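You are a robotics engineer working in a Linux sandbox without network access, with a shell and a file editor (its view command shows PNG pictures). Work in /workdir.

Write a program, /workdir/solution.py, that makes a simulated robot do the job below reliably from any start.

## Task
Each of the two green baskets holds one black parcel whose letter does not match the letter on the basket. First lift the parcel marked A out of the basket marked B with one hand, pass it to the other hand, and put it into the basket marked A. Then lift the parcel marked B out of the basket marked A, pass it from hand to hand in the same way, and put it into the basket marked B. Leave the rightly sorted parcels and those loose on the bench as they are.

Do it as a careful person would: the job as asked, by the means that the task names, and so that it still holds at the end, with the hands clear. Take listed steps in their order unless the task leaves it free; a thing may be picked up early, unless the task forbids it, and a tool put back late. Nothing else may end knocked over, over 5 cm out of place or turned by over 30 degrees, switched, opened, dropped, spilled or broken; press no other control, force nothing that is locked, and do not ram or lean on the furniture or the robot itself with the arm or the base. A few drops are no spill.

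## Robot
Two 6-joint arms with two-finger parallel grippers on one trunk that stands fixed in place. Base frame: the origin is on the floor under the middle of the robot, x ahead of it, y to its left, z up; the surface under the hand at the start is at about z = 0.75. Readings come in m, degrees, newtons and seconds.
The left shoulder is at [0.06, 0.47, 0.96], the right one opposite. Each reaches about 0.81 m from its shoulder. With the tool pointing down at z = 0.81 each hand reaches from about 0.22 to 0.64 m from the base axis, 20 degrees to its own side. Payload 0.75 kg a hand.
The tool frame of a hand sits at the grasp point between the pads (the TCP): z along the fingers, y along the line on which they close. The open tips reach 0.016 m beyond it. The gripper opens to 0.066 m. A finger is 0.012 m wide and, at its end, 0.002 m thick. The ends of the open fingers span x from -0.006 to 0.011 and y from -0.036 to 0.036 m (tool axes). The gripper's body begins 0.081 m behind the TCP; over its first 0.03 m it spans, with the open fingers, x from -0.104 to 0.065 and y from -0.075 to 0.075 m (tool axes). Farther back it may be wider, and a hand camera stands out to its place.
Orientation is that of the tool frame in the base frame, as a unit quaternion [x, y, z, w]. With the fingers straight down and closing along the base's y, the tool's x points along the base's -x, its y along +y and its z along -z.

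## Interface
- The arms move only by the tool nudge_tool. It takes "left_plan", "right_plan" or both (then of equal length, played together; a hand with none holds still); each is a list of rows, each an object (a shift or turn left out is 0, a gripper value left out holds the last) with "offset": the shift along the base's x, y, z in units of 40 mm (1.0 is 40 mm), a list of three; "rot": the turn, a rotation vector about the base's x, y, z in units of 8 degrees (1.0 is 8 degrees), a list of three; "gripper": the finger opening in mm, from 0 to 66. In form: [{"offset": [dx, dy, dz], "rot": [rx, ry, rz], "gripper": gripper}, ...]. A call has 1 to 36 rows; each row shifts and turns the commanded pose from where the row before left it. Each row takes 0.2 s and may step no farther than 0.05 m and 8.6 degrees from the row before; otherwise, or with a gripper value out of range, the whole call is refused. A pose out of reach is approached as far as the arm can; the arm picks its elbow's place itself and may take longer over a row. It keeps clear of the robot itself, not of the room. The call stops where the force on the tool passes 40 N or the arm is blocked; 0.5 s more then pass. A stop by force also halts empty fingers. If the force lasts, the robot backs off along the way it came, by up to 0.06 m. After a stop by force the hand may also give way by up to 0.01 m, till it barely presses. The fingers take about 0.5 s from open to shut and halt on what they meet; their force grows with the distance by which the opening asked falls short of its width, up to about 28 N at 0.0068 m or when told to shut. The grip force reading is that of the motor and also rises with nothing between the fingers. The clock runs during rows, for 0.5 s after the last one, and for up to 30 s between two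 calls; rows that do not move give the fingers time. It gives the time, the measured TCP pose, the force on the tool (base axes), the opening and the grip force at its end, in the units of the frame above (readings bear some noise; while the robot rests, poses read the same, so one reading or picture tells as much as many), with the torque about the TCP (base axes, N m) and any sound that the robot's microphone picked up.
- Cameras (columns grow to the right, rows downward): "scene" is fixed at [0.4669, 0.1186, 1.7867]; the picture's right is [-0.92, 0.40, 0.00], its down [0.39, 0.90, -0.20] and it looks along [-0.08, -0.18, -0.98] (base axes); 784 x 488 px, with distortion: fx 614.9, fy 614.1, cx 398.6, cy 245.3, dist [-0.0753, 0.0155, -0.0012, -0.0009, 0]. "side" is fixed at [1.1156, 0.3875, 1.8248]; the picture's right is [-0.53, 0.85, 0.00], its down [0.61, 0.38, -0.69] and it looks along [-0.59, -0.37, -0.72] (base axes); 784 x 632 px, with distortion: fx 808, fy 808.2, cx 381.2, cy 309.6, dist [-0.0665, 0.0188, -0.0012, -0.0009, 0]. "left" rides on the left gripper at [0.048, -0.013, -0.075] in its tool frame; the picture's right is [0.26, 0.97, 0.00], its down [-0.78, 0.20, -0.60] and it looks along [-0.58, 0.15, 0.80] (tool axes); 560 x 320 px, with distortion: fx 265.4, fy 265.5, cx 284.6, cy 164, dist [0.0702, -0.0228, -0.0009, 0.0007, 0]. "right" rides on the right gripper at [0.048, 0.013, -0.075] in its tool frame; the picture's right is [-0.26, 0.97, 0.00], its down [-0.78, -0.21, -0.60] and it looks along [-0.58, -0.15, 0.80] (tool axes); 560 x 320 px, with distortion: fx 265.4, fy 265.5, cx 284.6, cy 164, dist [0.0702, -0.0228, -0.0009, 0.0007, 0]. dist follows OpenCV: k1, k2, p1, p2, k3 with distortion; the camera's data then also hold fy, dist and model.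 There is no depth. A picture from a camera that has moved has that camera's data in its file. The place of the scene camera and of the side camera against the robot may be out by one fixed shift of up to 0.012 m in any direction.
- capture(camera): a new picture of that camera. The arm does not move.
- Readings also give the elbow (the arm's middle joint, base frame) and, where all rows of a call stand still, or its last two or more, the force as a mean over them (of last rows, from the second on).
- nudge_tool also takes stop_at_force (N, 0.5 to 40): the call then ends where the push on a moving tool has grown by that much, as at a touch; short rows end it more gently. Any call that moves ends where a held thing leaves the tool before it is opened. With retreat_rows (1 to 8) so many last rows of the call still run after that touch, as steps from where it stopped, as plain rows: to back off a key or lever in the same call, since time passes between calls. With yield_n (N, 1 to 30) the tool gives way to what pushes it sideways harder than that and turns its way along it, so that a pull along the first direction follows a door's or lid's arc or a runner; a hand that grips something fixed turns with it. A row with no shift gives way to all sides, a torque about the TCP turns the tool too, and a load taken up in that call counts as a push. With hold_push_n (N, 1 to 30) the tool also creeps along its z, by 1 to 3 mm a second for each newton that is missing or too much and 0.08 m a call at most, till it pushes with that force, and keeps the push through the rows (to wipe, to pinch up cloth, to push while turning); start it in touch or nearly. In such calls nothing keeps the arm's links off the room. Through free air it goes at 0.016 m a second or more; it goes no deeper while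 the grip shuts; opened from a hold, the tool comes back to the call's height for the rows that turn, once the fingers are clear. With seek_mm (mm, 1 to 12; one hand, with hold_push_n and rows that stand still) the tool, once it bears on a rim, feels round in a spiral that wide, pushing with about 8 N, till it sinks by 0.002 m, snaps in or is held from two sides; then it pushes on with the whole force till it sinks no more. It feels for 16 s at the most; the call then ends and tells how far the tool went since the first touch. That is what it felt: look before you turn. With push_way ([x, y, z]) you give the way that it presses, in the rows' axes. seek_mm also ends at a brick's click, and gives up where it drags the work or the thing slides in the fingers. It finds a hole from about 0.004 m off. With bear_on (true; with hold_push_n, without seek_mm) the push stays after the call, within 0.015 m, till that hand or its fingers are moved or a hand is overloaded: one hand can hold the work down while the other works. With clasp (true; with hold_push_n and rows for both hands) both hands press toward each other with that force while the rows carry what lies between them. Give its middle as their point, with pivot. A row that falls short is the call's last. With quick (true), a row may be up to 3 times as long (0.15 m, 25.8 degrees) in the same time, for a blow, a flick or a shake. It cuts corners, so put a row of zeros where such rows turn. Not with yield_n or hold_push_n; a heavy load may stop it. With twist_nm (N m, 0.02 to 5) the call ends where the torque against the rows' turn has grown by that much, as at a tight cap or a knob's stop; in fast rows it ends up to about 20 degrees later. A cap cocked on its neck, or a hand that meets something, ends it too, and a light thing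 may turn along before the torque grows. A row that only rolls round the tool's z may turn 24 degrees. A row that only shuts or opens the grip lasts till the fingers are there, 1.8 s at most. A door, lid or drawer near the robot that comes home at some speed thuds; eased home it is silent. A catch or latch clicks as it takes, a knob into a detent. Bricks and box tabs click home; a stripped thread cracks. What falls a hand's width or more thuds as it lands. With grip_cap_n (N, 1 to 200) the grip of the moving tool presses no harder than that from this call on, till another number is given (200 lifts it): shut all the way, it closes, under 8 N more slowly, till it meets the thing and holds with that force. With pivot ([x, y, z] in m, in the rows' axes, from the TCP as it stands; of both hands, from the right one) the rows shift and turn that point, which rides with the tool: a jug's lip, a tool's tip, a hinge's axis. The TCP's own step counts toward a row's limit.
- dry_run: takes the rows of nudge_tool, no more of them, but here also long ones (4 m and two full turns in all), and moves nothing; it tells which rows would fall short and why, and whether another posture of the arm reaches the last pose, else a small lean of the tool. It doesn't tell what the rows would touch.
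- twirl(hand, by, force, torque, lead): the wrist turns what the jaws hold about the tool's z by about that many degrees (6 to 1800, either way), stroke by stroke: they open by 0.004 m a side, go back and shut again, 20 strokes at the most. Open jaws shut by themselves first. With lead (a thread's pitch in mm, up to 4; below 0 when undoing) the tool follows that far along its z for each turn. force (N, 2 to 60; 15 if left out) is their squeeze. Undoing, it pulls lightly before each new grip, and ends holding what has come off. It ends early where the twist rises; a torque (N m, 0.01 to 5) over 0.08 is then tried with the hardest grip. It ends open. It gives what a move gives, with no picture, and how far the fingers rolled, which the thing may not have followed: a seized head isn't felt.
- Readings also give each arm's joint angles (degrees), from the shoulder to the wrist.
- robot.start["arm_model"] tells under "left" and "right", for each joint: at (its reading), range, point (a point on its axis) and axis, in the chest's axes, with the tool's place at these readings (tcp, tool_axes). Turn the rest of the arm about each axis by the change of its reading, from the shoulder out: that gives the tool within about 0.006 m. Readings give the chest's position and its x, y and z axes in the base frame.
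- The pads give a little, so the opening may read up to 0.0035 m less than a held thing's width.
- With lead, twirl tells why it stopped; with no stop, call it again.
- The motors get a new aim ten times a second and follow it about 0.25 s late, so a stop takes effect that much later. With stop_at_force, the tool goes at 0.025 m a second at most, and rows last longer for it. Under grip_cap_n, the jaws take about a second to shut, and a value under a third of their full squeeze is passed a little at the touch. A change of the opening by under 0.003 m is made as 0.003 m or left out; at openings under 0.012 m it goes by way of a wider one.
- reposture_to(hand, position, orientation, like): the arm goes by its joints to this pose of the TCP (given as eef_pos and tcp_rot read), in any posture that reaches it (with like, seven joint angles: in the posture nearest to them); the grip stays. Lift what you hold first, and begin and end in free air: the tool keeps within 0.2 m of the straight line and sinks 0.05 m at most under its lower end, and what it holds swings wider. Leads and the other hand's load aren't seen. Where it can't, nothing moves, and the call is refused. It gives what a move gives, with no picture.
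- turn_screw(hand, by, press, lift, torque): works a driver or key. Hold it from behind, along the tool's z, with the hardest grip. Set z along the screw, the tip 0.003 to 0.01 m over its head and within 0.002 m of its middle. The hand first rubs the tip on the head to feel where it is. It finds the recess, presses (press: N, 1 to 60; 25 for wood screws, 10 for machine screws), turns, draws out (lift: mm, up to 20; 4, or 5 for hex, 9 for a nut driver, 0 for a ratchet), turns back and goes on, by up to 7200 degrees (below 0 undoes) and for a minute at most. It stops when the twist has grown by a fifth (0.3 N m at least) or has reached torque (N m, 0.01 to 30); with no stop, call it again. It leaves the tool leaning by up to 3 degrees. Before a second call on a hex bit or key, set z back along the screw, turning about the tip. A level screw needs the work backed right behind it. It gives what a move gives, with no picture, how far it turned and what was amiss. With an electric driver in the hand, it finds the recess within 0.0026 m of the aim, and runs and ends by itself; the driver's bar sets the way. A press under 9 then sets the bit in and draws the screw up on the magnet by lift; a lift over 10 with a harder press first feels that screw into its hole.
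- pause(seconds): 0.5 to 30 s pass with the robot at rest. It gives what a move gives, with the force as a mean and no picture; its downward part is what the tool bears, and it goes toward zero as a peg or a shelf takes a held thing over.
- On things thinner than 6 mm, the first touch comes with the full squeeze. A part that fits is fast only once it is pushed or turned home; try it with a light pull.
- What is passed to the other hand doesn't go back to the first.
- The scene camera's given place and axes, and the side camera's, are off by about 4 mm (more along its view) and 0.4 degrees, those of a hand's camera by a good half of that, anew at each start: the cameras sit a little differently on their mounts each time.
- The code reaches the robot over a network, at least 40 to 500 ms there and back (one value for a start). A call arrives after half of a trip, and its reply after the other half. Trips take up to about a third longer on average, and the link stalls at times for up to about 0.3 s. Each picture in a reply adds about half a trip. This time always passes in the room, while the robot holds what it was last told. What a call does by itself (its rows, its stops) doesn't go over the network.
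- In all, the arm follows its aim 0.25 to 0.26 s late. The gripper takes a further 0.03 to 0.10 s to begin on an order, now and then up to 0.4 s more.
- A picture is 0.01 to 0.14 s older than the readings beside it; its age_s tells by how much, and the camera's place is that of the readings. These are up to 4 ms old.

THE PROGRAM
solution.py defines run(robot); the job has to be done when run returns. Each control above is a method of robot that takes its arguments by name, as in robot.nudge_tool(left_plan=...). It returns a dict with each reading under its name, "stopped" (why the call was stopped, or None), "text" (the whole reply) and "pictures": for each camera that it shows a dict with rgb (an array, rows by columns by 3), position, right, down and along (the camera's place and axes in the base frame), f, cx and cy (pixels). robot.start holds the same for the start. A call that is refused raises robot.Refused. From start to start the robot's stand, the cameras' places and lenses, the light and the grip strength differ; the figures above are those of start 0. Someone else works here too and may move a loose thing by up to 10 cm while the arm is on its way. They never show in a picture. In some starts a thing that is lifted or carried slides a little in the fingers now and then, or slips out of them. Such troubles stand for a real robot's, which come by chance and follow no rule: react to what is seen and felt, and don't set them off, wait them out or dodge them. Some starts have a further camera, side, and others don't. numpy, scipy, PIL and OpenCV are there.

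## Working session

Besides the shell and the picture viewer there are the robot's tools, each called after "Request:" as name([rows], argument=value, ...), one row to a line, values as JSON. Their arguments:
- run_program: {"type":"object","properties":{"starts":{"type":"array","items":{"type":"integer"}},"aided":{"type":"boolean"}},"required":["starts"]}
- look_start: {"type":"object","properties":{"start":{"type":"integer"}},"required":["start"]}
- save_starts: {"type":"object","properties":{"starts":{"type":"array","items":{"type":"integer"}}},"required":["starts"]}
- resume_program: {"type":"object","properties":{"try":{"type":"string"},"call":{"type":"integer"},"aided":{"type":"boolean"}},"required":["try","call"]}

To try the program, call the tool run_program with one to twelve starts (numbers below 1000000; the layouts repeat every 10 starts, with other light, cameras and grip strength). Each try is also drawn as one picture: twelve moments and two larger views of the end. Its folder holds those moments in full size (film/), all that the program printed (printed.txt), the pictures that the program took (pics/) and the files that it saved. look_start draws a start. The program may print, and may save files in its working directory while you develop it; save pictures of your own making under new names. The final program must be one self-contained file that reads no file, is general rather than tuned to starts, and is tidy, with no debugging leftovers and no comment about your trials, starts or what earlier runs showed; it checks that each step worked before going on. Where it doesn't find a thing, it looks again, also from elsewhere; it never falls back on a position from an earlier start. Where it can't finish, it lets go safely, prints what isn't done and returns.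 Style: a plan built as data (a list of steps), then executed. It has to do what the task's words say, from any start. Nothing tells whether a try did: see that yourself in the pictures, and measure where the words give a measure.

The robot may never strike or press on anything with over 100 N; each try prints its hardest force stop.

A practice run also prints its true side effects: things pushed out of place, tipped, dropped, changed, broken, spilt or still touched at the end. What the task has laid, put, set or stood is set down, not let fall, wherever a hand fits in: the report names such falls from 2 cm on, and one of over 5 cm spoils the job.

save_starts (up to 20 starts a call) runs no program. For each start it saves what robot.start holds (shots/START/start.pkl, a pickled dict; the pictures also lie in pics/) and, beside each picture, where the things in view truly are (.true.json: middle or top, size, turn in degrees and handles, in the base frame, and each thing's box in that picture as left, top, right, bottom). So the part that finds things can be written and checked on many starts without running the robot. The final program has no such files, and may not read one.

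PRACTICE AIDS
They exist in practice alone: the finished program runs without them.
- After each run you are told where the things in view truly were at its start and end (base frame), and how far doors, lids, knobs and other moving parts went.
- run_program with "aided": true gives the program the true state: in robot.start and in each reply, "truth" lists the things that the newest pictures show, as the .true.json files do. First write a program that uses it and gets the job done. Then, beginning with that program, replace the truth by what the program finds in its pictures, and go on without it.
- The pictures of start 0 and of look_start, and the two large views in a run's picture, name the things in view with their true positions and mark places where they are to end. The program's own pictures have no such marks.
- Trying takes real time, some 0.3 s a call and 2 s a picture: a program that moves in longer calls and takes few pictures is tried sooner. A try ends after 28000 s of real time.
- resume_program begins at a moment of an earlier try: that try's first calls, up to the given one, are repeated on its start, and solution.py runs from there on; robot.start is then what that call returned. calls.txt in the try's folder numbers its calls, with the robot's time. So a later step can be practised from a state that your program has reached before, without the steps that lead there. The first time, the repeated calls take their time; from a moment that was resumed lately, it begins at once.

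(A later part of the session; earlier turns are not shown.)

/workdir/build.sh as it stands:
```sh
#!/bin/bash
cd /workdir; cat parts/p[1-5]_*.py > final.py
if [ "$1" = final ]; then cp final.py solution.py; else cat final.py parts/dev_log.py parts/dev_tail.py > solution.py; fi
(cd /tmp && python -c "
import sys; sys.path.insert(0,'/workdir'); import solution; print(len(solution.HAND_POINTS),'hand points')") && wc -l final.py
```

```bash
cd /workdir && cat parts/p4_plan.py parts/p5_job.py
```

```text
# ---------------------------------------------------------------- choosing poses

BETWEEN_HANDS = 42 * DEG
CARRY_GAP = 0.035


def hand_points():
    """Points on a shut hand, and how each shifts with the opening."""
    points, shifts = [], []
    for part, side in zip(hand_parts(0.0), (0.5, -0.5, 0, 0, 0)):
        edges = {tuple(sorted(pair)) for face in ConvexHull(part).simplices for pair in itertools.combinations(face, 2)}
        along = np.vstack([part] + [np.linspace(part[i], part[j], 2 + int(np.linalg.norm(part[i] - part[j]) / 0.008))
                                    for i, j in sorted(edges)])
        along = along[np.unique(np.round(along / 0.011), axis=0, return_index=True)[1]]
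        points.append(along[along[:, 2] > -0.12])
        shifts.append(np.tile((0, side, 0), (len(points[-1]), 1)))
    return np.vstack(points), np.vstack(shifts)


HAND_POINTS, HAND_SHIFTS = hand_points()


def minimise(cost, low, high, draws=3000, near=None):
    """The cheapest numbers between low and high that a shrinking random search finds, and their cost."""
    low, high = np.array(low), np.array(high)
    trials = RANDOM.uniform(low, high, (draws, len(low))) if near is None else np.clip([near], low, high)
    for scale in (0.08, 0.06, 0.04, 0.03, 0.02, 0.012, 0.007, 0.0)[0 if near is None else 3:]:
        costs = np.concatenate([cost(batch) for batch in np.array_split(trials, len(trials) // 600 + 1)])
        best = trials[np.argsort(costs)[:30]]
        offspring = np.resize(best, (450, len(low))) + RANDOM.normal(size=(450, len(low))) * (high - low) * scale
        trials = np.vstack([best, np.clip(offspring, low, high)])
    return best[0], costs.min()


def tightness(gap):
    """Near 0 for a gap of 15 mm, 1.6 at a touch, and rising with the overlap."""
    return np.logaddexp(0, (0.004 - gap) / 0.003)


def about(axis, angles):
    return turn(np.multiply.outer(angles, np.eye(3)[axis]))


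def grip_pose(along, height, pitch, roll=0.0, skew=0.0):
    """A hand in a parcel's frame, its x toward the parcel's x; it leans that way by pitch."""
    rotation = about(2, skew) @ about(0, roll) @ about(1, pitch) @ np.diag([1.0, -1.0, -1.0])
    return rigid(np.stack(np.broadcast_arrays(along, 0.0, height), -1), rotation)


def grip_numbers(grip):
    """The along, height and pitch of a hand's pose in a parcel's frame."""
    return grip[0, 3], grip[2, 3], np.arctan2(-grip[0, 2], -grip[2, 2])


def grip_offset(parcel):
    """How far from its middle each of two hands takes a parcel."""
    length = parcel.size()[0]
    return length / 2 - np.clip((length - 0.066) / 2, 0.012, 0.021)


def shifted(pose, offset):
    return rigid(offset) @ pose


class Planner:
    """Searches the model for poses with room around them and within reach."""

    def __init__(self, world):
        self.world = world

    def crowding(self, points, parcel, basket, wide_berth=None):
        """How tight each set of points lies among the walls and the parcels other than the given one."""
        low = points[..., 2] < self.world.baskets[0].top() + 0.025
        near, gaps = points[low], []
        for one in [basket] if basket else self.world.baskets:
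            aside, above = -one.outside(near) if basket else one.outside(near) - one.RIM, near[:, 2] - one.top()
            gaps.append(np.hypot(np.maximum(aside, 0), np.maximum(above, 0)) + np.minimum(np.maximum(aside, above), 0))
            if one.card[1] is not None:
                gaps[-1] = np.minimum(gaps[-1], one.card_distance(near))
        for other in self.world.resting():
            if other is not parcel and self.world.basket_of(other) is basket:
                gaps.append(other.distance(near) - 0.002 - 0.006 * (other is wide_berth))
        table = np.ones((len(gaps),) + low.shape)
        table[:, low] = gaps
        return tightness(table.min(2)).sum(0)

    def hand_cost(self, arm, poses, openings, parcel, basket):
        points = apply(poses, HAND_POINTS + HAND_SHIFTS * np.reshape(openings, (-1, 1, 1)))
        above_floor = points[..., 2].min(1) - self.world.floor()
        return (self.crowding(points, parcel, basket) + 0.5 * tightness(above_floor + 0.002)
                + 2 * tightness(arm.margin(poses) + 0.008))

    def carry_lift(self, parcel, pose):
        """The way up that takes a parcel from a pose to where it clears the rims."""
        lowest = apply(pose @ inverse(parcel.pose()), parcel.vertices())[:, 2].min()
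        return UP * (max(basket.top() for basket in self.world.baskets) + CARRY_GAP - lowest)

    def viewpoint(self, arm, point, way, distance):
        """A pose from which the hand's camera sees a point from that distance, along about that way."""
        mount, natural = arm.camera.local(), heading(point - arm.shoulder)
        sight = mount[:3, :3] @ unit(np.array([0, -0.3, 1]))

        def poses(trials):
            rotation = turn(trials * (1, 1, 0)) @ about(2, natural + trials[:, 2]) @ DOWN
            return rigid(point - rotation @ (distance * sight + mount[:3, 3]), rotation)

        def cost(trials):
            pose = poses(trials)
            return (4 * np.sum((pose[:, :3, :3] @ sight - unit(way)) ** 2, 1) + trials ** 2 @ (0.7, 0.7, 0.05)
                    + tightness(arm.margin(pose)) + tightness(pose[:, 2, 3] - self.world.baskets[0].top() - 0.05))

        return poses(minimise(cost, (-0.6, -0.6, -2), (0.6, 0.6, 2), 600)[0][None])[0]

    def grasp(self, arm, parcel, shunned):
        """Cost, pose in the parcel's frame and opening of the best grip near one end of a resting parcel."""
        (_, width, height), offset, pose = parcel.size(), grip_offset(parcel), parcel.pose()
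        basket, level, found = self.world.basket_of(parcel), max(0.024, height - 0.017), []
        for end in (0, np.pi):
            def grips(trials):
                return rigid(rotation=about(2, end)) @ grip_pose(*trials[:, :5].T)

            def cost(trials):
                along, up, pitch, roll, skew, opening = trials.T
                poses = pose @ grips(trials)
                beside = (opening - width - 0.002 - 0.025 * np.abs(roll) - 0.03 * np.abs(skew)) / 2
                again = sum(np.linalg.norm(poses[:, :3, 3] - place, axis=1) < 0.015 for place in shunned)
                return (self.hand_cost(arm, poses, opening, parcel, basket) + tightness(beside) + again
                        + ((along + offset) / 0.02) ** 2 + 0.5 * ((up - level) / 0.01) ** 2
                        + 0.3 * ((pitch + 0.15) / 0.3) ** 2 + 0.5 * (roll / 0.2) ** 2 + 0.5 * (skew / 0.15) ** 2)

            best, price = minimise(cost, (-offset - 0.008, 0.018, -0.6, -0.4, -0.25, min(width + 0.006, FULL_OPENING)),
                                   (min(offset - 0.045, -offset + 0.025), max(height, 0.026), 0.3, 0.4, 0.25, FULL_OPENING),
                                   1000)
            found.append((price, grips(best[None])[0], best[5]))
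        return min(found, key=lambda one: one[0])

    def second_grip(self, parcel):
        """The other hand's pose, in the frame of a held parcel, at its free end."""
        pitch = np.clip(grip_numbers(inverse(parcel.local()))[2] + BETWEEN_HANDS, 20 * DEG, 65 * DEG)
        return grip_pose(grip_offset(parcel), max(parcel.size()[2] - 0.011, 0.023), pitch)

    def meeting(self, parcel, receiver, source):
        """The pose of a held parcel for the pass: low over the basket that it came from, in reach of both hands."""
        giver, centre = parcel.parent, source.middle()
        toward = heading(receiver.shoulder - giver.shoulder)
        height = source.top() + CARRY_GAP + 0.01

        def poses(trials):
            return rigid(np.c_[trials[:, :2], np.full(len(trials), height)],
                         about(2, toward + trials[:, 2]) @ about(1, trials[:, 3]))

        def cost(trials):
            pose = poses(trials)
            behind = apply(pose, np.array([(0.03, 0, -0.11)]))
            clutter = sum(tightness(other.distance(behind)[:, 0] / 3 - 0.01) for other in self.world.resting())
            return (0.05 * clutter + 3 * tightness(giver.margin(pose @ inverse(parcel.local())) - 0.005)
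                    + 3 * tightness(receiver.margin(pose @ self.second_grip(parcel)) - 0.005)
                    + 0.2 * tightness(-source.outside(pose[:, :3, 3]) - 0.06) + trials[:, 2:] ** 2 @ (2, 4)
                    + 2 * np.linalg.norm(pose[:, :3, 3] - receiver.shoulder, axis=1))

        best = minimise(cost, (*(centre[:2] - 0.2), -0.4, -0.25), (*(centre[:2] + 0.2), 0.4, 0.25), 1000)[0]
        return poses(best[None])[0]

    def landing(self, parcel, numbers, rest=0.0):
        """Poses of a held parcel and its hand while it is laid down.

        numbers holds x, y, heading, roll and the angle by which the parcel's free end hangs lower at first. That end
        touches down, and the parcel then turns in the jaws till it lies flat; rest is the share still to be turned.
        """
        x, y, angle, roll, dip = np.transpose(numbers)
        (length, width, _), (along, height, pitch) = parcel.size(), grip_numbers(inverse(parcel.local()))
        edge, dip = rigid((-np.copysign(length / 2, along), 0, 0)), -np.sign(along) * dip
        flat = rigid(np.stack([x, y, self.world.floor() + np.abs(np.sin(roll)) * width / 2], -1),
                     about(2, angle) @ about(0, roll))
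        pose = flat @ edge @ rigid(rotation=about(1, dip * rest)) @ inverse(edge)
        return pose, pose @ grip_pose(along, height, pitch + dip * (1 - rest))

    def place(self, parcel, basket, opening, shunned, next_parcel, near=None):
        """The numbers for landing, and their cost, of the best free place on a basket's floor."""
        arm, size, centre = parcel.parent, parcel.size(), basket.middle()
        grid = np.array(list(itertools.product(np.linspace(-0.5, 0.5, 7), (-0.5, 0, 0.5), (0.1, 0.9))))
        shell = grid[np.abs(grid[:, :2]).max(1) == 0.5] * size
        pitch = abs(grip_numbers(inverse(parcel.local()))[2])

        def cost(trials):
            (flat, hand), (dipped, _) = self.landing(parcel, trials), self.landing(parcel, trials, 1.0)
            points = np.concatenate([apply(flat, shell), apply(dipped, shell)], 1)
            again = sum(np.linalg.norm(trials[:, :2] - place[:2], axis=1) < 0.04 for place in shunned)
            return (0.6 * self.crowding(points, parcel, basket, next_parcel) + again
                    + self.hand_cost(arm, hand, opening, parcel, basket)
                    + 0.4 * (trials[:, 3] / 0.2) ** 2 + 0.5 * trials[:, 4] ** 2)

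        natural = heading(arm.pose()[:3, 0]) if near is None else near[2]
        return minimise(cost, (*(centre[:2] - 0.14), natural - np.pi, -0.25, 0),
                        (*(centre[:2] + 0.14), natural + np.pi, 0.25, min(pitch + 0.1, 0.8)), 6000, near)


# ---------------------------------------------------------------- the job

class Transfer:
    """One parcel's way from the wrong basket to the right one."""

    def __init__(self, parcel, source, target):
        self.parcel, self.source, self.target = parcel, source, target
        self.receiver, self.lost, self.done = None, False, False
        self.bad_grips, self.bad_places = [], []


class Job:
    """The steps of the plan. Each raises Trouble unless it has seen or felt that it worked."""

    HELD = spread_of((3, 0.7, 3), (1.5, 3, 1.5))
    SLIDE = spread_of((1.5, 0.2, 1.5), (0.3, 2, 0.3))
    NUDGED = spread_of((2, 2, 0), (0, 0, 1))

    def __init__(self, robot):
        self.robot, self.world = robot, World(robot.start)
        self.arms, self.planner = self.world.arms, Planner(self.world)
        self.mover, self.transfers = Mover(robot, self.arms), {}

    # -- small acts

    def picture(self, camera):
        return self.world.view(camera, self.robot.capture(camera=camera)["pictures"][camera])

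    def look(self, camera):
        return self.world.update(self.picture(camera))

    def fixed_cameras(self):
        return [name for name in ("scene", "side") if name in self.world.cameras]

    def nearer(self, point):
        return min(self.arms, key=lambda arm: np.linalg.norm(arm.shoulder - point))

    def other(self, arm):
        return self.arms[1 - self.arms.index(arm)]

    def park(self, *arms):
        """Raise the hands clear of the rims and take them out to their own sides."""
        goals = {}
        for arm in arms:
            pose, goal = arm.pose(), rigid((arm.shoulder[0] + 0.3, arm.shoulder[1], BENCH_HEIGHT + 0.27), DOWN)
            if np.linalg.norm(pose[:3, 3] - goal[:3, 3]) > 0.05:
                goals[arm] = [shifted(pose, UP * max(BENCH_HEIGHT + 0.17 - pose[2, 3], 0)), goal]
        if goals:
            self.mover.move(goals, step=0.04, within=0.05)

    def look_at(self, arm, point, way, distance=0.27):
        self.park(self.other(arm))
        self.mover.move({arm: [self.planner.viewpoint(arm, point, way, distance)]}, within=0.02)
        return self.picture(arm.name)

    def holds(self, arm, parcel):
        return 0.6 * min(parcel.size()) < arm.opening < min(parcel.size()[1] + 0.014, FULL_OPENING - 0.002)

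    def carry(self, parcel, poses, **how):
        arm = parcel.parent
        self.mover.move({arm: poses}, **how)
        if not self.holds(arm, parcel):
            raise Dropped("the fingers have shut")

    def take(self, arm, parcel):
        """Shut the fingers on a parcel, which then rides with this hand, squared up by its jaws."""
        self.mover.grip(arm, 0)
        if not self.holds(arm, parcel):
            self.mover.grip(arm, FULL_OPENING)
            return False
        grip = inverse(parcel.pose()) @ arm.pose()
        grip = rigid(rotation=about(2, np.pi * (grip[0, 0] < 0))) @ grip
        parcel.attach(arm, inverse(grip_pose(*grip_numbers(grip))), self.HELD)
        return True

    def look_at_held(self, parcel, arm):
        self.world.belief.loosen(parcel.slots, self.SLIDE)
        return self.look(arm.name).get(parcel, 0.0)

    def allow_for_nudges(self):
        for body in self.world.baskets + self.world.resting():
            self.world.belief.loosen(body.slots, self.NUDGED)

    def creep(self, arm, goal):
        """Go to a pose in short stages; False as soon as something holds the hand back."""
        start = arm.pose()
        stages = int(np.linalg.norm(goal[:3, 3] - start[:3, 3]) / 0.016) + 1
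        for share in np.arange(1, stages + 1) / stages:
            stage = shifted(goal, (start[:3, 3] - goal[:3, 3]) * (1 - share))
            self.mover.move({arm: [stage]}, step=0.008, within=np.inf)
            if abs((arm.pose()[:3, 3] - stage[:3, 3]) @ goal[:3, 2]) > 0.008:
                self.mover.relax(arm)
                return False
        return True

    # -- finding things

    def study(self, basket, point, distance):
        """Look at a point in a basket from over the basket's middle, and read and add what shows."""
        arm = self.nearer(basket.middle())
        over = basket.middle() + 0.03 * unit(arm.shoulder - basket.middle()) + UP * 0.2
        view = self.look_at(arm, point, point - over, distance)
        self.world.update(view)
        self.world.discover(view)
        self.world.read_letters(view)

    def contents(self, basket):
        return [parcel for parcel in self.world.resting() if self.world.basket_of(parcel) is basket]

    def survey(self):
        """Find the baskets and their parcels, read all letters and tell which two parcels are misplaced."""
        self.park(*self.arms)
        for arm in self.arms:
            self.mover.grip(arm, FULL_OPENING)
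        for camera in self.fixed_cameras():
            view = self.picture(camera)
            if self.world.baskets or self.world.find_baskets(view):
                break
        else:
            raise Trouble("the two baskets are not in view")
        cut_off = self.world.discover(view)
        self.world.read_letters(view)
        for basket in self.world.baskets:
            for point in [point for point in cut_off if basket.contains(point)]:
                self.study(basket, point, 0.3)
            for parcel in self.contents(basket):
                self.study(basket, parcel.middle(), 0.26)
            for point in basket.walls():
                if abs(basket.looks_like_a) < 0.4:
                    self.study(basket, point if basket.card[1] is None else basket.card[1], 0.25)
            for parcel in self.contents(basket):
                if abs(parcel.looks_like_a) < 0.25:
                    self.study(basket, parcel.middle(), 0.2)
        marked_b, marked_a = sorted(self.world.baskets, key=lambda basket: basket.looks_like_a)
        if marked_a.looks_like_a - marked_b.looks_like_a < 0.3:
            raise Trouble("the baskets' letters can't be read")
        for letter, source, target in (("A", marked_b, marked_a), ("B", marked_a, marked_b)):
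            parcel = max(self.contents(source), key=lambda one: one.evidence(letter), default=None)
            if not parcel or parcel.evidence(letter) < 0.1:
                raise Trouble(f"no misplaced parcel marked {letter} is in view")
            self.transfers[letter] = Transfer(parcel, source, target)

    def find_again(self, transfer):
        """Seek a parcel that has fallen or been moved: from the fixed cameras, then from over each basket."""
        parcel, world = transfer.parcel, self.world
        self.park(*self.arms)
        views = [lambda camera=camera: self.picture(camera) for camera in self.fixed_cameras()]
        views += [lambda basket=basket, point=point: self.look_at(
            self.nearer(basket.middle()), (point + basket.middle()) / 2 - 0.04 * UP, point - basket.middle() - 0.5 * UP, 0.3)
            for basket in (transfer.source, transfer.target) for point in basket.walls()]
        self.allow_for_nudges()
        if not any(world.retrieve(view(), parcel) for view in views):
            raise Trouble("the parcel can't be found")
        arm = self.nearer(parcel.middle())
        for slant in (0.45 * parcel.pose()[:3, 0], -0.45 * parcel.pose()[:3, 0]):
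            world.update(self.look_at(arm, parcel.middle(), slant - UP, 0.23))
        transfer.lost = False

    # -- the steps for one parcel

    def lift_out(self, letter):
        transfer = self.transfers[letter]
        parcel = transfer.parcel
        if parcel.parent in self.arms:
            return
        if transfer.lost:
            self.find_again(transfer)
        arm = self.nearer(parcel.middle())
        self.park(self.other(arm))
        for _ in range(4):
            planned_for = parcel.pose()
            cost, grip, opening = self.planner.grasp(arm, parcel, transfer.bad_grips)
            if cost > 12:
                transfer.lost = True
                raise Trouble("there is no room to grip the parcel")
            if self.line_up(arm, transfer, grip, opening, planned_for):
                break
        else:
            raise Trouble("the parcel keeps moving")
        goal = parcel.pose() @ grip
        reached = self.creep(arm, goal)
        self.allow_for_nudges()
        if not (reached and self.take(arm, parcel)):
            transfer.bad_grips.append(goal[:3, 3])
            raise Trouble("the fingers did not get round the parcel")
        self.carry(parcel, [shifted(arm.pose(), self.planner.carry_lift(parcel, parcel.pose()))], step=0.015)

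    def line_up(self, arm, transfer, grip, opening, planned_for):
        """Bring the fingers just over their grip, watching the parcel; False if it has been moved meanwhile."""
        parcel = transfer.parcel
        self.mover.grip(arm, opening)
        over = shifted(parcel.pose() @ grip, UP * 0.14)
        self.mover.move({arm: [shifted(arm.pose(), UP * max(over[2, 3] - 0.02 - arm.pose()[2, 3], 0)), over]})
        for gap in (0.035, 0.008):
            goal = parcel.pose() @ grip
            way = unit(UP - goal[:3, 1] * goal[2, 1])
            rise = parcel.vertices()[:, 2].max() + gap + 0.016 - goal[2, 3]
            self.mover.move({arm: [shifted(goal, way * rise)]}, step=0.012, within=0.004)
            if self.look(arm.name).get(parcel, 1.0) < 0.6:
                transfer.lost = True
                raise Trouble("the parcel is not where it was")
            change = inverse(planned_for) @ parcel.pose()
            if np.linalg.norm(change[:3, 3]) > 0.012 or change[0, 0] < np.cos(10 * DEG):
                return False
        return True

    def hand_over(self, letter):
        transfer = self.transfers[letter]
        parcel, giver = transfer.parcel, transfer.parcel.parent
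        if giver is transfer.receiver:
            return
        receiver = self.other(giver)
        self.mover.grip(receiver, FULL_OPENING)
        self.look_at_held(parcel, giver)
        meeting = self.planner.meeting(parcel, receiver, transfer.source)
        self.carry(parcel, [meeting @ inverse(parcel.local())], step=0.02, within=0.008)
        self.look("scene")
        for back in (0.11, 0.065, 0.04):
            self.mover.move({receiver: [parcel.pose() @ self.planner.second_grip(parcel) @ rigid((0, 0, -back))]},
                            within=0.005)
            if not self.holds(giver, parcel):
                raise Dropped("the fingers have shut")
            self.look_at_held(parcel, receiver)
        if not (self.creep(receiver, parcel.pose() @ self.planner.second_grip(parcel)) and self.take(receiver, parcel)):
            self.mover.move({receiver: [receiver.pose() @ rigid((0, 0, -0.08))]})
            raise Trouble("the second hand did not get hold of the parcel")
        transfer.receiver = receiver
        self.mover.grip(giver, FULL_OPENING)
        self.withdraw(giver, -parcel.pose()[:3, 0])
        if not self.holds(receiver, parcel):
            raise Dropped("the fingers have shut")

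    def withdraw(self, arm, way):
        self.mover.move({arm: [shifted(arm.pose(), 0.06 * way + 0.015 * UP)]}, step=0.015, within=0.03)

    def set_down(self, letter, basket=None):
        transfer = self.transfers[letter]
        parcel, basket, planner = transfer.parcel, basket or transfer.target, self.planner
        arm, numbers = parcel.parent, None
        opening = min(arm.opening + 0.011, FULL_OPENING)
        waiting = next((one.parcel for one in self.transfers.values() if one is not transfer and not one.done), None)
        for lowered in (0.0, 0.05):
            numbers, cost = planner.place(parcel, basket, opening, transfer.bad_places, waiting, numbers)
            dipped, hand = planner.landing(parcel, numbers, 1.0)
            self.carry(parcel, [shifted(hand, planner.carry_lift(parcel, dipped) - UP * lowered)], step=0.02, within=0.006)
            self.park(self.other(arm))
            self.look_at_held(parcel, arm)
        numbers, cost = planner.place(parcel, basket, opening, transfer.bad_places, waiting, numbers)
        arc = [planner.landing(parcel, numbers, rest)[1] for rest in (1.0, 0.75, 0.5, 0.25, 0.0)]
        self.carry(parcel, [shifted(arc[0], UP * 0.02)], step=0.012, within=0.004)
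        self.carry(parcel, arc + [shifted(arc[-1], -UP * 0.004)], step=0.006, within=np.inf)
        short = arm.pose()[2, 3] - arc[-1][2, 3]
        if 0.002 < short < 0.02:
            self.carry(parcel, [shifted(arc[-1], -UP * 0.002)], step=0.006, within=np.inf)
            short = arm.pose()[2, 3] - arc[-1][2, 3]
        self.mover.relax(arm)
        self.allow_for_nudges()
        if short > 0.014:
            transfer.bad_places.append(numbers)
            raise Trouble("something is in the way of setting the parcel down")
        self.mover.grip(arm, opening)
        parcel.attach(self.world.bench, rigid((*numbers[:2], Basket.FLOOR), about(2, numbers[2])), self.world.RESTING)
        self.mover.move({arm: [shifted(arm.pose(), UP * 0.06)]}, step=0.01, within=0.03)

    def confirm(self, letter):
        """See, with the hands out of the way, that the parcel lies in its basket."""
        transfer = self.transfers[letter]
        self.park(*self.arms)
        if self.look("scene").get(transfer.parcel, 0.0) < 0.6:
            self.find_again(transfer)
        if self.world.basket_of(transfer.parcel) is not transfer.target:
            raise Trouble("the parcel does not lie in its basket")
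        transfer.done = True

    # -- when a step fails

    def recover(self, letter):
        """Make the hands safe for another go; True if the parcel is still held."""
        transfer = self.transfers[letter]
        parcel, holder = transfer.parcel, transfer.parcel.parent
        if holder in self.arms and self.holds(holder, parcel):
            if self.other(holder).opening < FULL_OPENING - 0.005:
                self.mover.grip(self.other(holder), FULL_OPENING)
            self.carry(parcel, [shifted(holder.pose(), np.maximum(self.planner.carry_lift(parcel, parcel.pose()), 0))])
            return True
        if holder in self.arms:
            parcel.attach(self.world.bench, rigid((*parcel.middle()[:2], Basket.FLOOR)), self.world.TUMBLED)
            transfer.lost = True
        self.park(*self.arms)
        for arm in self.arms:
            self.mover.grip(arm, FULL_OPENING)
        return False

    def let_go(self):
        """Lay down whatever is still held in the basket nearest to its hand, and clear the hands."""
        for letter, transfer in self.transfers.items():
            for _ in range(3):
                holder = transfer.parcel.parent
                try:
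                    if holder in self.arms and self.recover(letter):
                        self.set_down(letter, min(self.world.baskets,
                                                  key=lambda basket: np.linalg.norm(basket.middle() - holder.shoulder)))
                except Trouble as trouble:
                    print(f"Laying down parcel {letter}: {trouble}")
        self.park(*self.arms)


PLAN = [("survey",)] + [(step, letter) for letter in "AB" for step in ("lift_out", "hand_over", "set_down", "confirm")]
MOST_SETBACKS = 14


def execute(job, plan):
    """Work through the plan; gives the steps that are left undone."""
    index, setbacks = 0, 0
    while index < len(plan) and setbacks <= MOST_SETBACKS:
        step, *letter = plan[index]
        try:
            getattr(job, step)(*letter)
            index += 1
        except Trouble as trouble:
            print(f"{' '.join(plan[index])}: {trouble}")
            setbacks += 1
            if letter and not job.recover(*letter):
                index = plan.index(("lift_out", *letter))
    return plan[index:]


def run(robot):
    job = Job(robot)
    undone = execute(job, PLAN)
    job.let_go()
    print("Not done: " + ", ".join(map(" ".join, undone)) if undone else "Both parcels lie in their baskets.")
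```

```bash
cd /workdir && cat parts/dev_log.py parts/dev_tail.py
```

```text
# ================= dev only
import builtins, pickle, traceback, time as _time
_OUT = open('out.txt', 'w')
LOG = []
def dbg(*a): builtins.print(*a, file=_OUT, flush=True)
class Proxy:
    def __init__(s, robot):
        s.robot = robot; s.start = robot.start; s.Refused = robot.Refused; s.last = robot.start; s.truth = robot.start.get('truth')
        LOG.append(('start', None, robot.start))
    def __getattr__(s, name):
        def f(**kw):
            r = getattr(s.robot, name)(**kw)
            LOG.append((name, kw, r))
            if name == 'capture': s.truth = r.get('truth')
            else:
                s.last = r
                odd = [k for k in r if 'reach' in k or 'sound' in k]
                if r['stopped'] or odd: dbg('   !!', r['stopped'], [(k, r[k]) for k in odd])
            return r
        return f


_run = run
def _tr(T): return (T['things'] if isinstance(T, dict) else T) or []
def run(robot):
    robot = Proxy(robot); snaps = []; t0 = _time.process_time()
    def wrap(cls, name, after):
        f = getattr(cls, name)
        def g(self, *a, **k):
            r = f(self, *a, **k); after(self, r, *a, **k); return r
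        setattr(cls, name, g)
    def mm(v): return np.round(np.array(v) * 1000).astype(int)
    def dg(v): return np.round(np.array(v) / DEG, 1)
    def short(w, b): return ('K%d' % w.baskets.index(b)) if b in w.baskets else 'p%d' % round(b.nominal[0] * 1000)
    def pic(self, camera, f=Job.picture):
        v = f(self, camera); v.name = camera; v.rgb = LOG[-1][2]['pictures'][camera]['rgb']; v.n = len(LOG) - 1
        snaps.append((v.n, camera, pickle.dumps(_plain(self.world)))); return v
    Job.picture = pic
    def draw(w, view):
        im = view.rgb[..., ::-1].copy(); h = np.isnan(view.maps['green']); im[h] //= 2; im[h, 2] += 30
        for o in w.outlines(view, w.baskets + w.parcels):
            for p in o.pixels: cv2.circle(im, tuple(int(round(x)) for x in p), 1, (0, 255, 255) if o.body in w.parcels else (255, 0, 255), -1)
        if im.shape[0] > 320 and w.baskets:
            c = view.pixels(np.mean([b.middle() for b in w.baskets], 0)[None])[0]
            x = int(np.clip(c[0] - 280, 0, im.shape[1] - 560)); y = int(np.clip(c[1] - 160, 0, im.shape[0] - 320)); im = im[y:y + 320, x:x + 560]
        cv2.imwrite('o%03d_%s.jpg' % (view.n, view.name), im)
    def upd(w, m, view):
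        fr = view.frame.parent or view.frame; x = w.belief.mean[fr.slots]; extra = ''
        T = [t for t in _tr(robot.truth) if 'size' in t and 'parcel' in t['name']]
        for p in w.parcels:
            if p in m and T and (p.parent is not w.bench or any(p is t.parcel for t in JOB[0].transfers.values())):
                t = min(T, key=lambda t: np.linalg.norm(p.middle() - t['centre']))
                extra += f" | {short(w,p)} d{mm(p.middle()-t['centre'])} yaw{(heading(p.pose()[:3,0])/DEG-t['yaw']+90)%180-90:.0f} tilt{np.arccos(min(1,p.pose()[2,2]))/DEG:.0f}/{t['tilt']} sz{mm(p.size())}"
        dbg(f"  look {view.n} {view.name} err{mm(x[:3])}{dg(x[3:])}", ' '.join(f'{short(w,b)}:{v:.2f}' for b, v in m.items()), extra); draw(w, view)
    wrap(World, 'update', upd)
    wrap(World, 'retrieve', lambda w, r, view, p, *a: (dbg(f'  retrieve {short(w,p)} -> {r} at {mm(p.middle())} size {mm(p.size())}'), draw(w, view)))
    wrap(World, 'discover', lambda w, r, view: (dbg('  cut', mm(r)) if r else 0, draw(w, view)))
    wrap(Planner, 'grasp', lambda s, r, arm, p, *a: dbg(f'  grasp {arm.name} cost {r[0]:.2f} tcp {mm((p.pose()@r[1])[:3,3])} rel {mm(r[1][:3,3])} z {np.round(r[1][:3,2],2)} open {mm(r[2])}'))
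    wrap(Planner, 'place', lambda s, r, p, b, *a: dbg(f'  place cost {r[1]:.2f} at {mm(r[0][:2]-b.middle()[:2])} ang {dg(r[0][2:])} grip {mm(grip_numbers(inverse(p.local()))[:2])} {dg(grip_numbers(inverse(p.local()))[2])}'))
    wrap(Planner, 'meeting', lambda s, r, *a: dbg(f'  meeting {mm(r[:3,3])} x {np.round(r[:3,0],2)}'))
    wrap(Mover, 'grip', lambda s, r, arm, o: dbg(f'  grip {arm.name} {mm(o)} -> {arm.opening*1000:.1f}') if o == 0 else 0)
    def fol(s, r, readings, step):
        if step <= 0.012:
            for a, P in readings.items(): dbg(f"    mv {len(LOG)-1} {a.name} to {mm(P[-1][:3,3])} err {mm(a.base[:3,3]-P[-1][:3,3])} F {np.round(robot.last[a.name+'_force'])}")
    wrap(Mover, 'follow', fol)
    wrap(Job, 'survey', lambda j, r: dbg('  letters', ' '.join(f'{short(j.world, b)}:{b.looks_like_a:.2f}{mm(b.size()) if b in j.world.parcels else str()}' for b in j.world.baskets + j.world.parcels), 'bench', mm(j.world.floor() - .004)))
    JOB = []; wrap(Job, '__init__', lambda j, r, *a: JOB.append(j))
    for name in ('survey', 'lift_out', 'hand_over', 'set_down', 'confirm', 'find_again', 'recover'):
        def mk(f, name):
            def g(self, *a, **k):
                dbg(f"== {name} call {len(LOG)-1} t={robot.last['time_s']:.0f}")
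                try: return f(self, *a, **k)
                except Trouble as e: dbg('  TROUBLE', name, e); raise
            return g
        setattr(Job, name, mk(getattr(Job, name), name))
    try: _run(robot)
    except Exception: dbg(traceback.format_exc()); print('CRASH')
    dbg(f"end t={robot.last['time_s']:.0f} cpu {_time.process_time()-t0:.0f}")
    pickle.dump(LOG, open('log.pkl', 'wb')); pickle.dump(snaps, open('snaps.pkl', 'wb'))
def _plain(root):
    table, ids = [], {}
    def enc(o):
        if isinstance(o, (Frame, Belief, World)):
            if id(o) not in ids:
                ids[id(o)] = len(table); table.append(None); table[ids[id(o)]] = (type(o).__name__, {k: enc(v) for k, v in vars(o).items()})
            return ('@', ids[id(o)])
        if isinstance(o, list): return [enc(v) for v in o]
        if isinstance(o, dict): return {k: enc(v) for k, v in o.items()}
        return o
    enc(root); return table
```

```bash
cd /workdir && ./build.sh
```

```text
363 hand points
1372 final.py
```

Request:
run_program(starts=[2,3,5,6], aided=true)

```text
start 2: the program ran to its end; ended at 161 s after 105 calls; force stops 0; side effects: none; picture: runs/011_start2/film.png
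truly, at the start (base frame, m): 11 by 5 by 3 cm boxed parcel middle [0.37, -0.13, 0.77], turned -90.0 degrees; basket middle [0.43, 0.13, 0.799], turned -90.0 degrees; 11 by 5 by 4 cm bundled parcel middle [0.42, 0.11, 0.775], turned -90.0 degrees; basket middle [0.43, -0.151, 0.8], turned -90.0 degrees; 11 by 7 by 5 cm bundled parcel middle [0.321, 0.081, 0.778], turned -91.0 degrees; parcel scale tare button middle [0.314, 0.305, 0.769], slid to -0.0 (shut 0.0, open 0.002); 13 by 7 by 5 cm bundled parcel middle [0.5, -0.192, 0.778], turned -92.0 degrees; 8 by 6 by 3 cm boxed parcel middle [0.525, 0.185, 0.767], turned -90.0 degrees; parcel scale middle [0.4, 0.36, 0.759], turned -90.0 degrees; 13 by 6 by 4 cm bundled parcel middle [0.526, -0.391, 0.772], turned -62.0 degrees
truly, at the end (base frame, m): 11 by 5 by 3 cm boxed parcel middle [0.509, 0.081, 0.77], turned -95.0 degrees; basket middle [0.43, 0.129, 0.799], turned -90.0 degrees; 11 by 5 by 4 cm bundled parcel middle [0.381, -0.122, 0.775], turned -13.0 degrees; basket middle [0.43, -0.151, 0.8], turned -90.0 degrees; parcel scale middle [0.4, 0.36, 0.759], turned -90.0 degrees; unsealed soft mailer middle [0.37, 0.618, 0.765], turned -90.0 degrees; parcel scale tare button middle [0.314, 0.305, 0.769], slid to -0.0 (shut 0.0, open 0.002); 13 by 6 by 4 cm bundled parcel middle [0.526, -0.391, 0.772], turned -62.0 degrees; 10 by 8 by 4 cm soft parcel middle [0.6, -0.543, 0.768], turned -55.0 degrees; 11 by 7 by 3 cm soft parcel middle [0.632, -0.364, 0.763], turned -133.0 degrees; 13 by 7 by 5 cm bundled parcel middle [0.5, -0.192, 0.778], turned -92.0 degrees; 9 by 7 by 4 cm soft parcel middle [0.681, -0.48, 0.783], turned -23.0 degrees; 9 by 9 by 4 cm bundled parcel middle [0.648, -0.625, 0.776], turned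 -13.0 degrees; 8 by 6 by 3 cm boxed parcel middle [0.525, 0.184, 0.767], turned -90.0 degrees; 15 by 10 by 3 cm soft parcel middle [0.698, -0.554, 0.765], turned -80.0 degrees
truly, parts that move: parcel scale tare button slides from 0 (shut) to 2 (open) mm: -0 at the start, -0 to -0 on the way, -0 at the end; label printer print key slides from 0 (shut) to 2 (open) mm: -0 at the start, -0 to -0 on the way, -0 at the end; label printer lid turns from 0 (shut) to 105 (open) degrees: -0 at the start, -0 to -0 on the way, -0 at the end
Both parcels lie in their baskets.

start 3: the program ran to its end; ended at 162 s after 103 calls; force stops 0; side effects: none; picture: runs/011_start3/film.png
truly, at the start (base frame, m): 11 by 5 by 3 cm boxed parcel middle [0.42, -0.13, 0.77], turned -90.0 degrees; basket middle [0.48, 0.13, 0.799], turned -90.0 degrees; 11 by 5 by 4 cm bundled parcel middle [0.47, 0.11, 0.775], turned -90.0 degrees; basket middle [0.48, -0.151, 0.8], turned -90.0 degrees; 11 by 7 by 5 cm bundled parcel middle [0.371, 0.081, 0.778], turned -91.0 degrees; parcel scale tare button middle [0.364, 0.305, 0.769], slid to -0.0 (shut 0.0, open 0.002); 13 by 7 by 5 cm bundled parcel middle [0.55, -0.192, 0.778], turned -92.0 degrees; 8 by 6 by 3 cm boxed parcel middle [0.575, 0.185, 0.767], turned -90.0 degrees; parcel scale middle [0.45, 0.36, 0.759], turned -90.0 degrees; 13 by 6 by 4 cm bundled parcel middle [0.576, -0.391, 0.772], turned -62.0 degrees
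truly, at the end (base frame, m): 11 by 5 by 3 cm boxed parcel middle [0.567, 0.086, 0.77], turned 90.0 degrees; basket middle [0.48, 0.13, 0.799], turned -90.0 degrees; 11 by 5 by 4 cm bundled parcel middle [0.41, -0.11, 0.775], turned -53.0 degrees; basket middle [0.48, -0.151, 0.8], turned -90.0 degrees; parcel scale middle [0.45, 0.36, 0.759], turned -90.0 degrees; parcel scale tare button middle [0.364, 0.305, 0.769], slid to -0.0 (shut 0.0, open 0.002); 13 by 6 by 4 cm bundled parcel middle [0.576, -0.391, 0.772], turned -62.0 degrees; 10 by 8 by 4 cm soft parcel middle [0.65, -0.543, 0.768], turned -55.0 degrees; 13 by 7 by 5 cm bundled parcel middle [0.551, -0.192, 0.778], turned -92.0 degrees; 11 by 7 by 3 cm soft parcel middle [0.682, -0.364, 0.763], turned -133.0 degrees; 8 by 6 by 3 cm boxed parcel middle [0.575, 0.185, 0.767], turned -90.0 degrees; 9 by 7 by 4 cm soft parcel middle [0.731, -0.48, 0.783], turned -23.0 degrees
truly, parts that move: parcel scale tare button slides from 0 (shut) to 2 (open) mm: -0 at the start, -0 to -0 on the way, -0 at the end; label printer print key slides from 0 (shut) to 2 (open) mm: -0 at the start, -0 to -0 on the way, -0 at the end; label printer power key slides from 0 (shut) to 2 (open) mm: -0 at the start, -0 to -0 on the way, -0 at the end
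Both parcels lie in their baskets.

start 5: the program ran to its end; ended at 159 s after 104 calls; force stops 0; side effects: none; picture: runs/011_start5/film.png
truly, at the start (base frame, m): 11 by 5 by 3 cm boxed parcel middle [0.37, -0.13, 0.77], turned -90.0 degrees; basket middle [0.43, 0.13, 0.799], turned -90.0 degrees; 11 by 5 by 4 cm bundled parcel middle [0.42, 0.11, 0.775], turned -90.0 degrees; basket middle [0.43, -0.151, 0.8], turned -90.0 degrees; 11 by 7 by 5 cm bundled parcel middle [0.321, 0.081, 0.778], turned -91.0 degrees; parcel scale tare button middle [0.314, 0.305, 0.769], slid to -0.0 (shut 0.0, open 0.002); 8 by 6 by 3 cm boxed parcel middle [0.525, 0.185, 0.767], turned -90.0 degrees; parcel scale middle [0.4, 0.36, 0.759], turned -90.0 degrees; 13 by 7 by 5 cm bundled parcel middle [0.5, -0.192, 0.778], turned -92.0 degrees
truly, at the end (base frame, m): 11 by 5 by 3 cm boxed parcel middle [0.522, 0.111, 0.77], turned 4.0 degrees; basket middle [0.457, 0.13, 0.799], turned -88.0 degrees; 11 by 5 by 4 cm bundled parcel middle [0.375, -0.13, 0.775], turned -7.0 degrees; basket middle [0.43, -0.151, 0.8], turned -90.0 degrees; parcel scale middle [0.4, 0.36, 0.759], turned -90.0 degrees; unsealed soft mailer middle [0.37, 0.618, 0.765], turned -90.0 degrees; parcel scale tare button middle [0.314, 0.305, 0.769], slid to -0.0 (shut 0.0, open 0.002); 13 by 6 by 4 cm bundled parcel middle [0.526, -0.391, 0.772], turned -62.0 degrees; label printer print key middle [0.602, 0.6, 0.833], slid to -0.0 (shut 0.0, open 0.002); 10 by 8 by 4 cm soft parcel middle [0.6, -0.543, 0.768], turned -55.0 degrees; 11 by 7 by 3 cm soft parcel middle [0.632, -0.364, 0.763], turned -133.0 degrees; 13 by 7 by 5 cm bundled parcel middle [0.5, -0.192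, 0.778], turned -92.0 degrees; 9 by 7 by 4 cm soft parcel middle [0.681, -0.48, 0.783], turned -23.0 degrees; 9 by 9 by 4 cm bundled parcel middle [0.648, -0.625, 0.776], turned -13.0 degrees; label printer middle [0.667, 0.64, 0.791], turned -90.0 degrees; 8 by 6 by 3 cm boxed parcel middle [0.549, 0.189, 0.767], turned -87.0 degrees
truly, parts that move: parcel scale tare button slides from 0 (shut) to 2 (open) mm: -0 at the start, -0 to -0 on the way, -0 at the end; label printer print key slides from 0 (shut) to 2 (open) mm: -0 at the start, -0 to -0 on the way, -0 at the end; label printer power key slides from 0 (shut) to 2 (open) mm: -0 at the start, -0 to -0 on the way, -0 at the end; label printer lid turns from 0 (shut) to 105 (open) degrees: -0 at the start, -0 to -0 on the way, -0 at the end
Both parcels lie in their baskets.

start 6: the program ran to its end; ended at 175 s after 106 calls; force stops 0; side effects: none; picture: runs/011_start6/film.png
truly, at the start (base frame, m): 11 by 5 by 3 cm boxed parcel middle [0.42, -0.13, 0.77], turned -90.0 degrees; basket middle [0.48, 0.13, 0.799], turned -90.0 degrees; 11 by 5 by 4 cm bundled parcel middle [0.47, 0.11, 0.775], turned -90.0 degrees; basket middle [0.48, -0.151, 0.8], turned -90.0 degrees; 11 by 7 by 5 cm bundled parcel middle [0.371, 0.081, 0.778], turned -91.0 degrees; parcel scale tare button middle [0.364, 0.305, 0.769], slid to -0.0 (shut 0.0, open 0.002); 13 by 7 by 5 cm bundled parcel middle [0.55, -0.192, 0.778], turned -92.0 degrees; 8 by 6 by 3 cm boxed parcel middle [0.575, 0.185, 0.767], turned -90.0 degrees; parcel scale middle [0.45, 0.36, 0.759], turned -90.0 degrees; 13 by 6 by 4 cm bundled parcel middle [0.576, -0.391, 0.772], turned -62.0 degrees
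truly, at the end (base frame, m): 11 by 5 by 3 cm boxed parcel middle [0.555, 0.085, 0.77], turned -98.0 degrees; basket middle [0.48, 0.13, 0.799], turned -90.0 degrees; 11 by 5 by 4 cm bundled parcel middle [0.425, -0.124, 0.775], turned -12.0 degrees; basket middle [0.48, -0.151, 0.8], turned -90.0 degrees; unsealed soft mailer middle [0.42, 0.618, 0.765], turned -90.0 degrees; parcel scale middle [0.45, 0.36, 0.759], turned -90.0 degrees; parcel scale tare button middle [0.364, 0.305, 0.769], slid to -0.0 (shut 0.0, open 0.002); 13 by 6 by 4 cm bundled parcel middle [0.576, -0.391, 0.772], turned -62.0 degrees; label printer print key middle [0.652, 0.6, 0.833], slid to -0.0 (shut 0.0, open 0.002); 10 by 8 by 4 cm soft parcel middle [0.65, -0.543, 0.768], turned -55.0 degrees; label printer power key middle [0.652, 0.68, 0.833], slid to -0.0 (shut 0.0, open 0.002); 13 by 7 by 5 cm bundled parcel middle [0.55, -0.192, 0.778], turned -92.0 degrees; 11 by 7 by 3 cm soft parcel middle [0.682, -0.364, 0.763], turned -133.0 degrees; 8 by 6 by 3 cm boxed parcel middle [0.575, 0.185, 0.767], turned -90.0 degrees; 9 by 7 by 4 cm soft parcel middle [0.731, -0.48, 0.783], turned -23.0 degrees
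truly, parts that move: parcel scale tare button slides from 0 (shut) to 2 (open) mm: -0 at the start, -0 to -0 on the way, -0 at the end; label printer print key slides from 0 (shut) to 2 (open) mm: -0 at the start, -0 to -0 on the way, -0 at the end; label printer power key slides from 0 (shut) to 2 (open) mm: -0 at the start, -0 to -0 on the way, -0 at the end
Both parcels lie in their baskets.
```

```bash
cd /workdir && cat runs/011_start5/out.txt | cut -c1-260; cat runs/011_start5/printed.txt
```

```text
== survey call 0 t=0
  look 6 right err[-1 -1 -4][ 3.8 -1.8 -5.6] K0:0.74 p132:0.93 
  look 8 right err[ 2 -2  2][ 3.   2.1 -5.4] p132:0.85 p108:0.96 p108:1.00 
  look 10 right err[-2 -2  0][ 3.9 -1.8 -3.9] K0:0.63 
  look 12 right err[-2 -2  0][ 4.  -1.9 -4.3] K0:0.68 
  look 15 left err[-4  2 -1][ 1.1 -4.6 -1.7] K0:0.66 K1:0.69 p108:0.96 p104:0.97 
  look 17 left err[-2 -6 -1][ 2.6 -1.6 -0.8] p132:0.95 p108:0.90 p104:0.98 p72:0.87 
  look 19 left err[ 1 -6  1][ 2.2  1.1 -0.3] K1:1.00 p72:0.94 
  look 21 left err[ 1 -6  0][ 2.5  1.1 -1. ] K1:0.90 p72:1.00 
  look 23 left err[ 2 -7 -1][ 2.2  1.2 -0.3] K1:1.00 p72:0.97 
  letters K0:-0.75 K1:0.43 p132:-0.47[127  67  37] p108:0.99[108  60  44] p104:-0.46[106  47  42] p108:0.76[109  45  33] p72:0.58[71 58 34] bench 751
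== lift_out call 23 t=36
  grasp right cost 0.22 tcp [ 369 -166  781] rel [-33   0  26] z [ 0.1 -0.  -1. ] open 66
    mv 27 right to [ 370 -165  839] err [ 0 -2  0] F [2. 2. 5.]
  look 28 right err[-2  1  1][ 0.2 -0.3 -4.8] p108:1.00  | p108 d[-1 -2  2] yaw-1 tilt0/0 sz[109  45  33]
    mv 29 right to [ 368 -164  814] err [-2  0  0] F [3. 1. 5.]
  look 30 right err[-2 -1  2][-0.1  0.1 -6.3] p108:1.00  | p108 d[-1 -2  2] yaw-1 tilt0/0 sz[109  45  34]
    mv 31 right to [ 368 -163  798] err [1 0 0] F [-9. -8.  3.]
    mv 32 right to [ 370 -163  783] err [ 1 -1 -1] F [-9. -8.  4.]
  grip right 0 -> 46.2
== hand_over call 34 t=54
  look 36 right err[-3  2  1][-2.9 -3.6 -5.2] K0:0.95 p108:1.00  | p108 d[ 1 -3  1] yaw-2 tilt5/4 sz[109  44  34]
  meeting [ 348 -103  895] x [0. 1. 0.]
  look 38 scene err[ 4  4 10][-0.3  0.2  0.5] K0:1.00 K1:1.00 p132:1.00 p108:1.00 p104:1.00 p108:1.00 p72:1.00  | p104 d[ 3 -4  2] yaw-1 tilt0/0 sz[106  47  42] | p108 d[-2 -2  2] yaw-1 tilt1/1 sz[109  44  33]
  look 41 left err[-3 -1  1][ 0.9 -1.9 -2.8] K0:0.74 p132:0.92 p108:1.00  | p108 d[-2 -2  0] yaw-2 tilt4/1 sz[110  45  32]
  look 43 left err[-4  0  3][ 0.8 -1.6 -3.1] K0:0.72 p132:0.95 p108:0.90  | p108 d[-2  0 -1] yaw-1 tilt3/1 sz[109  44  33]
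  look 45 left err[-4  1  3][ 0.6 -1.5 -3. ] K0:0.50 p132:0.91 p108:0.91  | p108 d[-2  0 -6] yaw-2 tilt10/1 sz[109  45  33]
    mv 46 left to [341 -49 940] err [ 0 -1  1] F [-10.  16.  -0.]
    mv 47 left to [341 -58 929] err [ 0  0 -1] F [-10.  15.  -0.]
    mv 48 left to [341 -67 918] err [0 1 1] F [-10.  15.   0.]
  grip left 0 -> 45.5
== set_down call 51 t=72
  place cost 2.67 at [ 81 -29] ang [179.4  -2.5  27.7] grip [34 24] 44.8
  look 54 left err[ 0 -1  1][ 2.2  1.6 -2.5] p108:0.44 p72:0.86  | p108 d[-3 -4  5] yaw-0 tilt30/24 sz[109  44  33]
  place cost 2.43 at [ 80 -27] ang [179.3  -2.6  24.3] grip [34 25] 44.4
  look 56 left err[ 1 -1  0][ 1.2  1.7 -2.6] p108:0.95 p72:0.74 K1:0.18  | p108 d[-7 -5 -8] yaw0 tilt37/19 sz[108  44  30]
  place cost 3.80 at [ 87 -26] ang [180.3  -2.2  24.9] grip [40 28] 56.0
    mv 57 left to [502  98 842] err [-2  1  3] F [ 2. -5.  5.]
    mv 58 left to [481  99 781] err [3 1 6] F [ 4. -4.  9.]
    mv 61 left to [484 101 846] err [ 1 -2  1] F [-2.  2. -7.]
== confirm call 61 t=93
  look 63 scene err[ 4  5 10][-0.2  0.2  0.7] K0:1.00 K1:0.49 p132:1.00 p108:1.00 p104:1.00 p108:1.00 p72:1.00  | p104 d[ 4 -4  2] yaw-1 tilt0/0 sz[106  47  43] | p108 d[ 1 -3  1] yaw-1 tilt0/0 sz[111  45  30]
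== lift_out call 63 t=96
  grasp left cost 1.00 tcp [441 146 785] rel [-41   0  29] z [ 0.13  0.01 -0.99] open 66
    mv 66 left to [441 146 849] err [-2  2  0] F [ 4. -2.  6.]
  look 67 left err[ 4 -3  0][-2.7  2.  -3.5] p108:0.88 p104:1.00  | p104 d[ 3 -3  3] yaw-1 tilt0/0 sz[106  47  44]
    mv 68 left to [438 151 823] err [0 0 1] F [ 5. -3.  6.]
  look 69 left err[ 4 -3 -2][-1.9  2.  -4.2] p108:0.74 p104:0.97  | p104 d[ 3 -3  2] yaw-1 tilt0/0 sz[106  47  44]
    mv 70 left to [438 151 810] err [-1  1 -1] F [-12.   9.   3.]
    mv 71 left to [438 151 796] err [ 0 -1  1] F [-9.  7.  4.]
    mv 72 left to [438 150 782] err [-1  1  0] F [ 5. -3.  5.]
  grip left 0 -> 49.8
== hand_over call 74 t=115
  look 76 left err[ 3 -2 -1][-1.8  2.3 -2.2] p72:1.00 
  meeting [426  77 895] x [-0.01 -1.   -0.01]
  look 78 scene err[ 5  5 10][-0.2  0.2  0.7] K0:1.00 K1:0.51 p132:1.00 p108:1.00 p104:1.00 p108:1.00 p72:1.00  | p104 d[ 2 -4  1] yaw2 tilt1/1 sz[106  47  44] | p108 d[ 1 -2  0] yaw-1 tilt0/0 sz[109  45  30]
  look 81 right err[2 0 0][ 1.9  1.1 -5.7] K1:0.24 p104:0.82 p72:1.00  | p104 d[ 3 -4  2] yaw1 tilt3/1 sz[106  48  42]
  look 83 right err[2 0 1][ 1.9  0.8 -6.4] K1:0.24 p104:0.76 p72:1.00  | p104 d[ 3 -5  2] yaw1 tilt3/1 sz[107  48  41]
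  look 85 right err[1 1 1][ 1.8  0.6 -6.4] K1:0.22 p104:0.75 p72:1.00  | p104 d[ 3 -5  3] yaw1 tilt3/1 sz[107  48  41]
    mv 86 right to [421  26 955] err [0 0 0] F [-13. -15.  -1.]
    mv 87 right to [421  34 943] err [-1 -1  1] F [-10. -12.   0.]
    mv 88 right to [421  41 932] err [ 0 -2 -3] F [-12. -16.   0.]
  grip right 0 -> 50.2
== set_down call 91 t=133
  place cost 0.09 at [-51  29] ang [-15.6   0.    9.5] grip [35 27] 36.9
  look 94 right err[2 1 3][-2.1  2.2 -3.5] p104:0.50  | p104 d[ 4 -3  6] yaw-1 tilt9/13 sz[107  49  40]
  place cost 0.07 at [-51  30] ang [-16.9   0.    9.2] grip [32 28] 36.3
  look 96 right err[2 1 2][-1.7  1.8 -2.8] p104:0.80  | p104 d[ 5 -1  3] yaw-4 tilt13/14 sz[107  49  39]
  place cost 0.08 at [-54  22] ang [-11.6   0.   12.4] grip [33 28] 40.7
    mv 97 right to [ 402 -134  825] err [-2 -3  0] F [1. 1. 4.]
    mv 98 right to [ 410 -136  782] err [-1  2  6] F [-14. -10.  10.]
    mv 99 right to [ 410 -136  784] err [0 2 4] F [-16.  -8.  11.]
    mv 102 right to [ 409 -136  845] err [ 2  1 -1] F [ 0.  1. -8.]
== confirm call 102 t=152
  look 104 scene err[ 4  5 10][-0.2  0.3  0.8] K0:1.00 K1:0.48 p132:1.00 p108:1.00 p104:1.00 p108:1.00 p72:1.00  | p104 d[0 0 0] yaw-0 tilt0/0 sz[106  48  39] | p108 d[ 2 -2  2] yaw-0 tilt0/0 sz[108  44  33]
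end t=158 cpu 17
Both parcels lie in their baskets.
```

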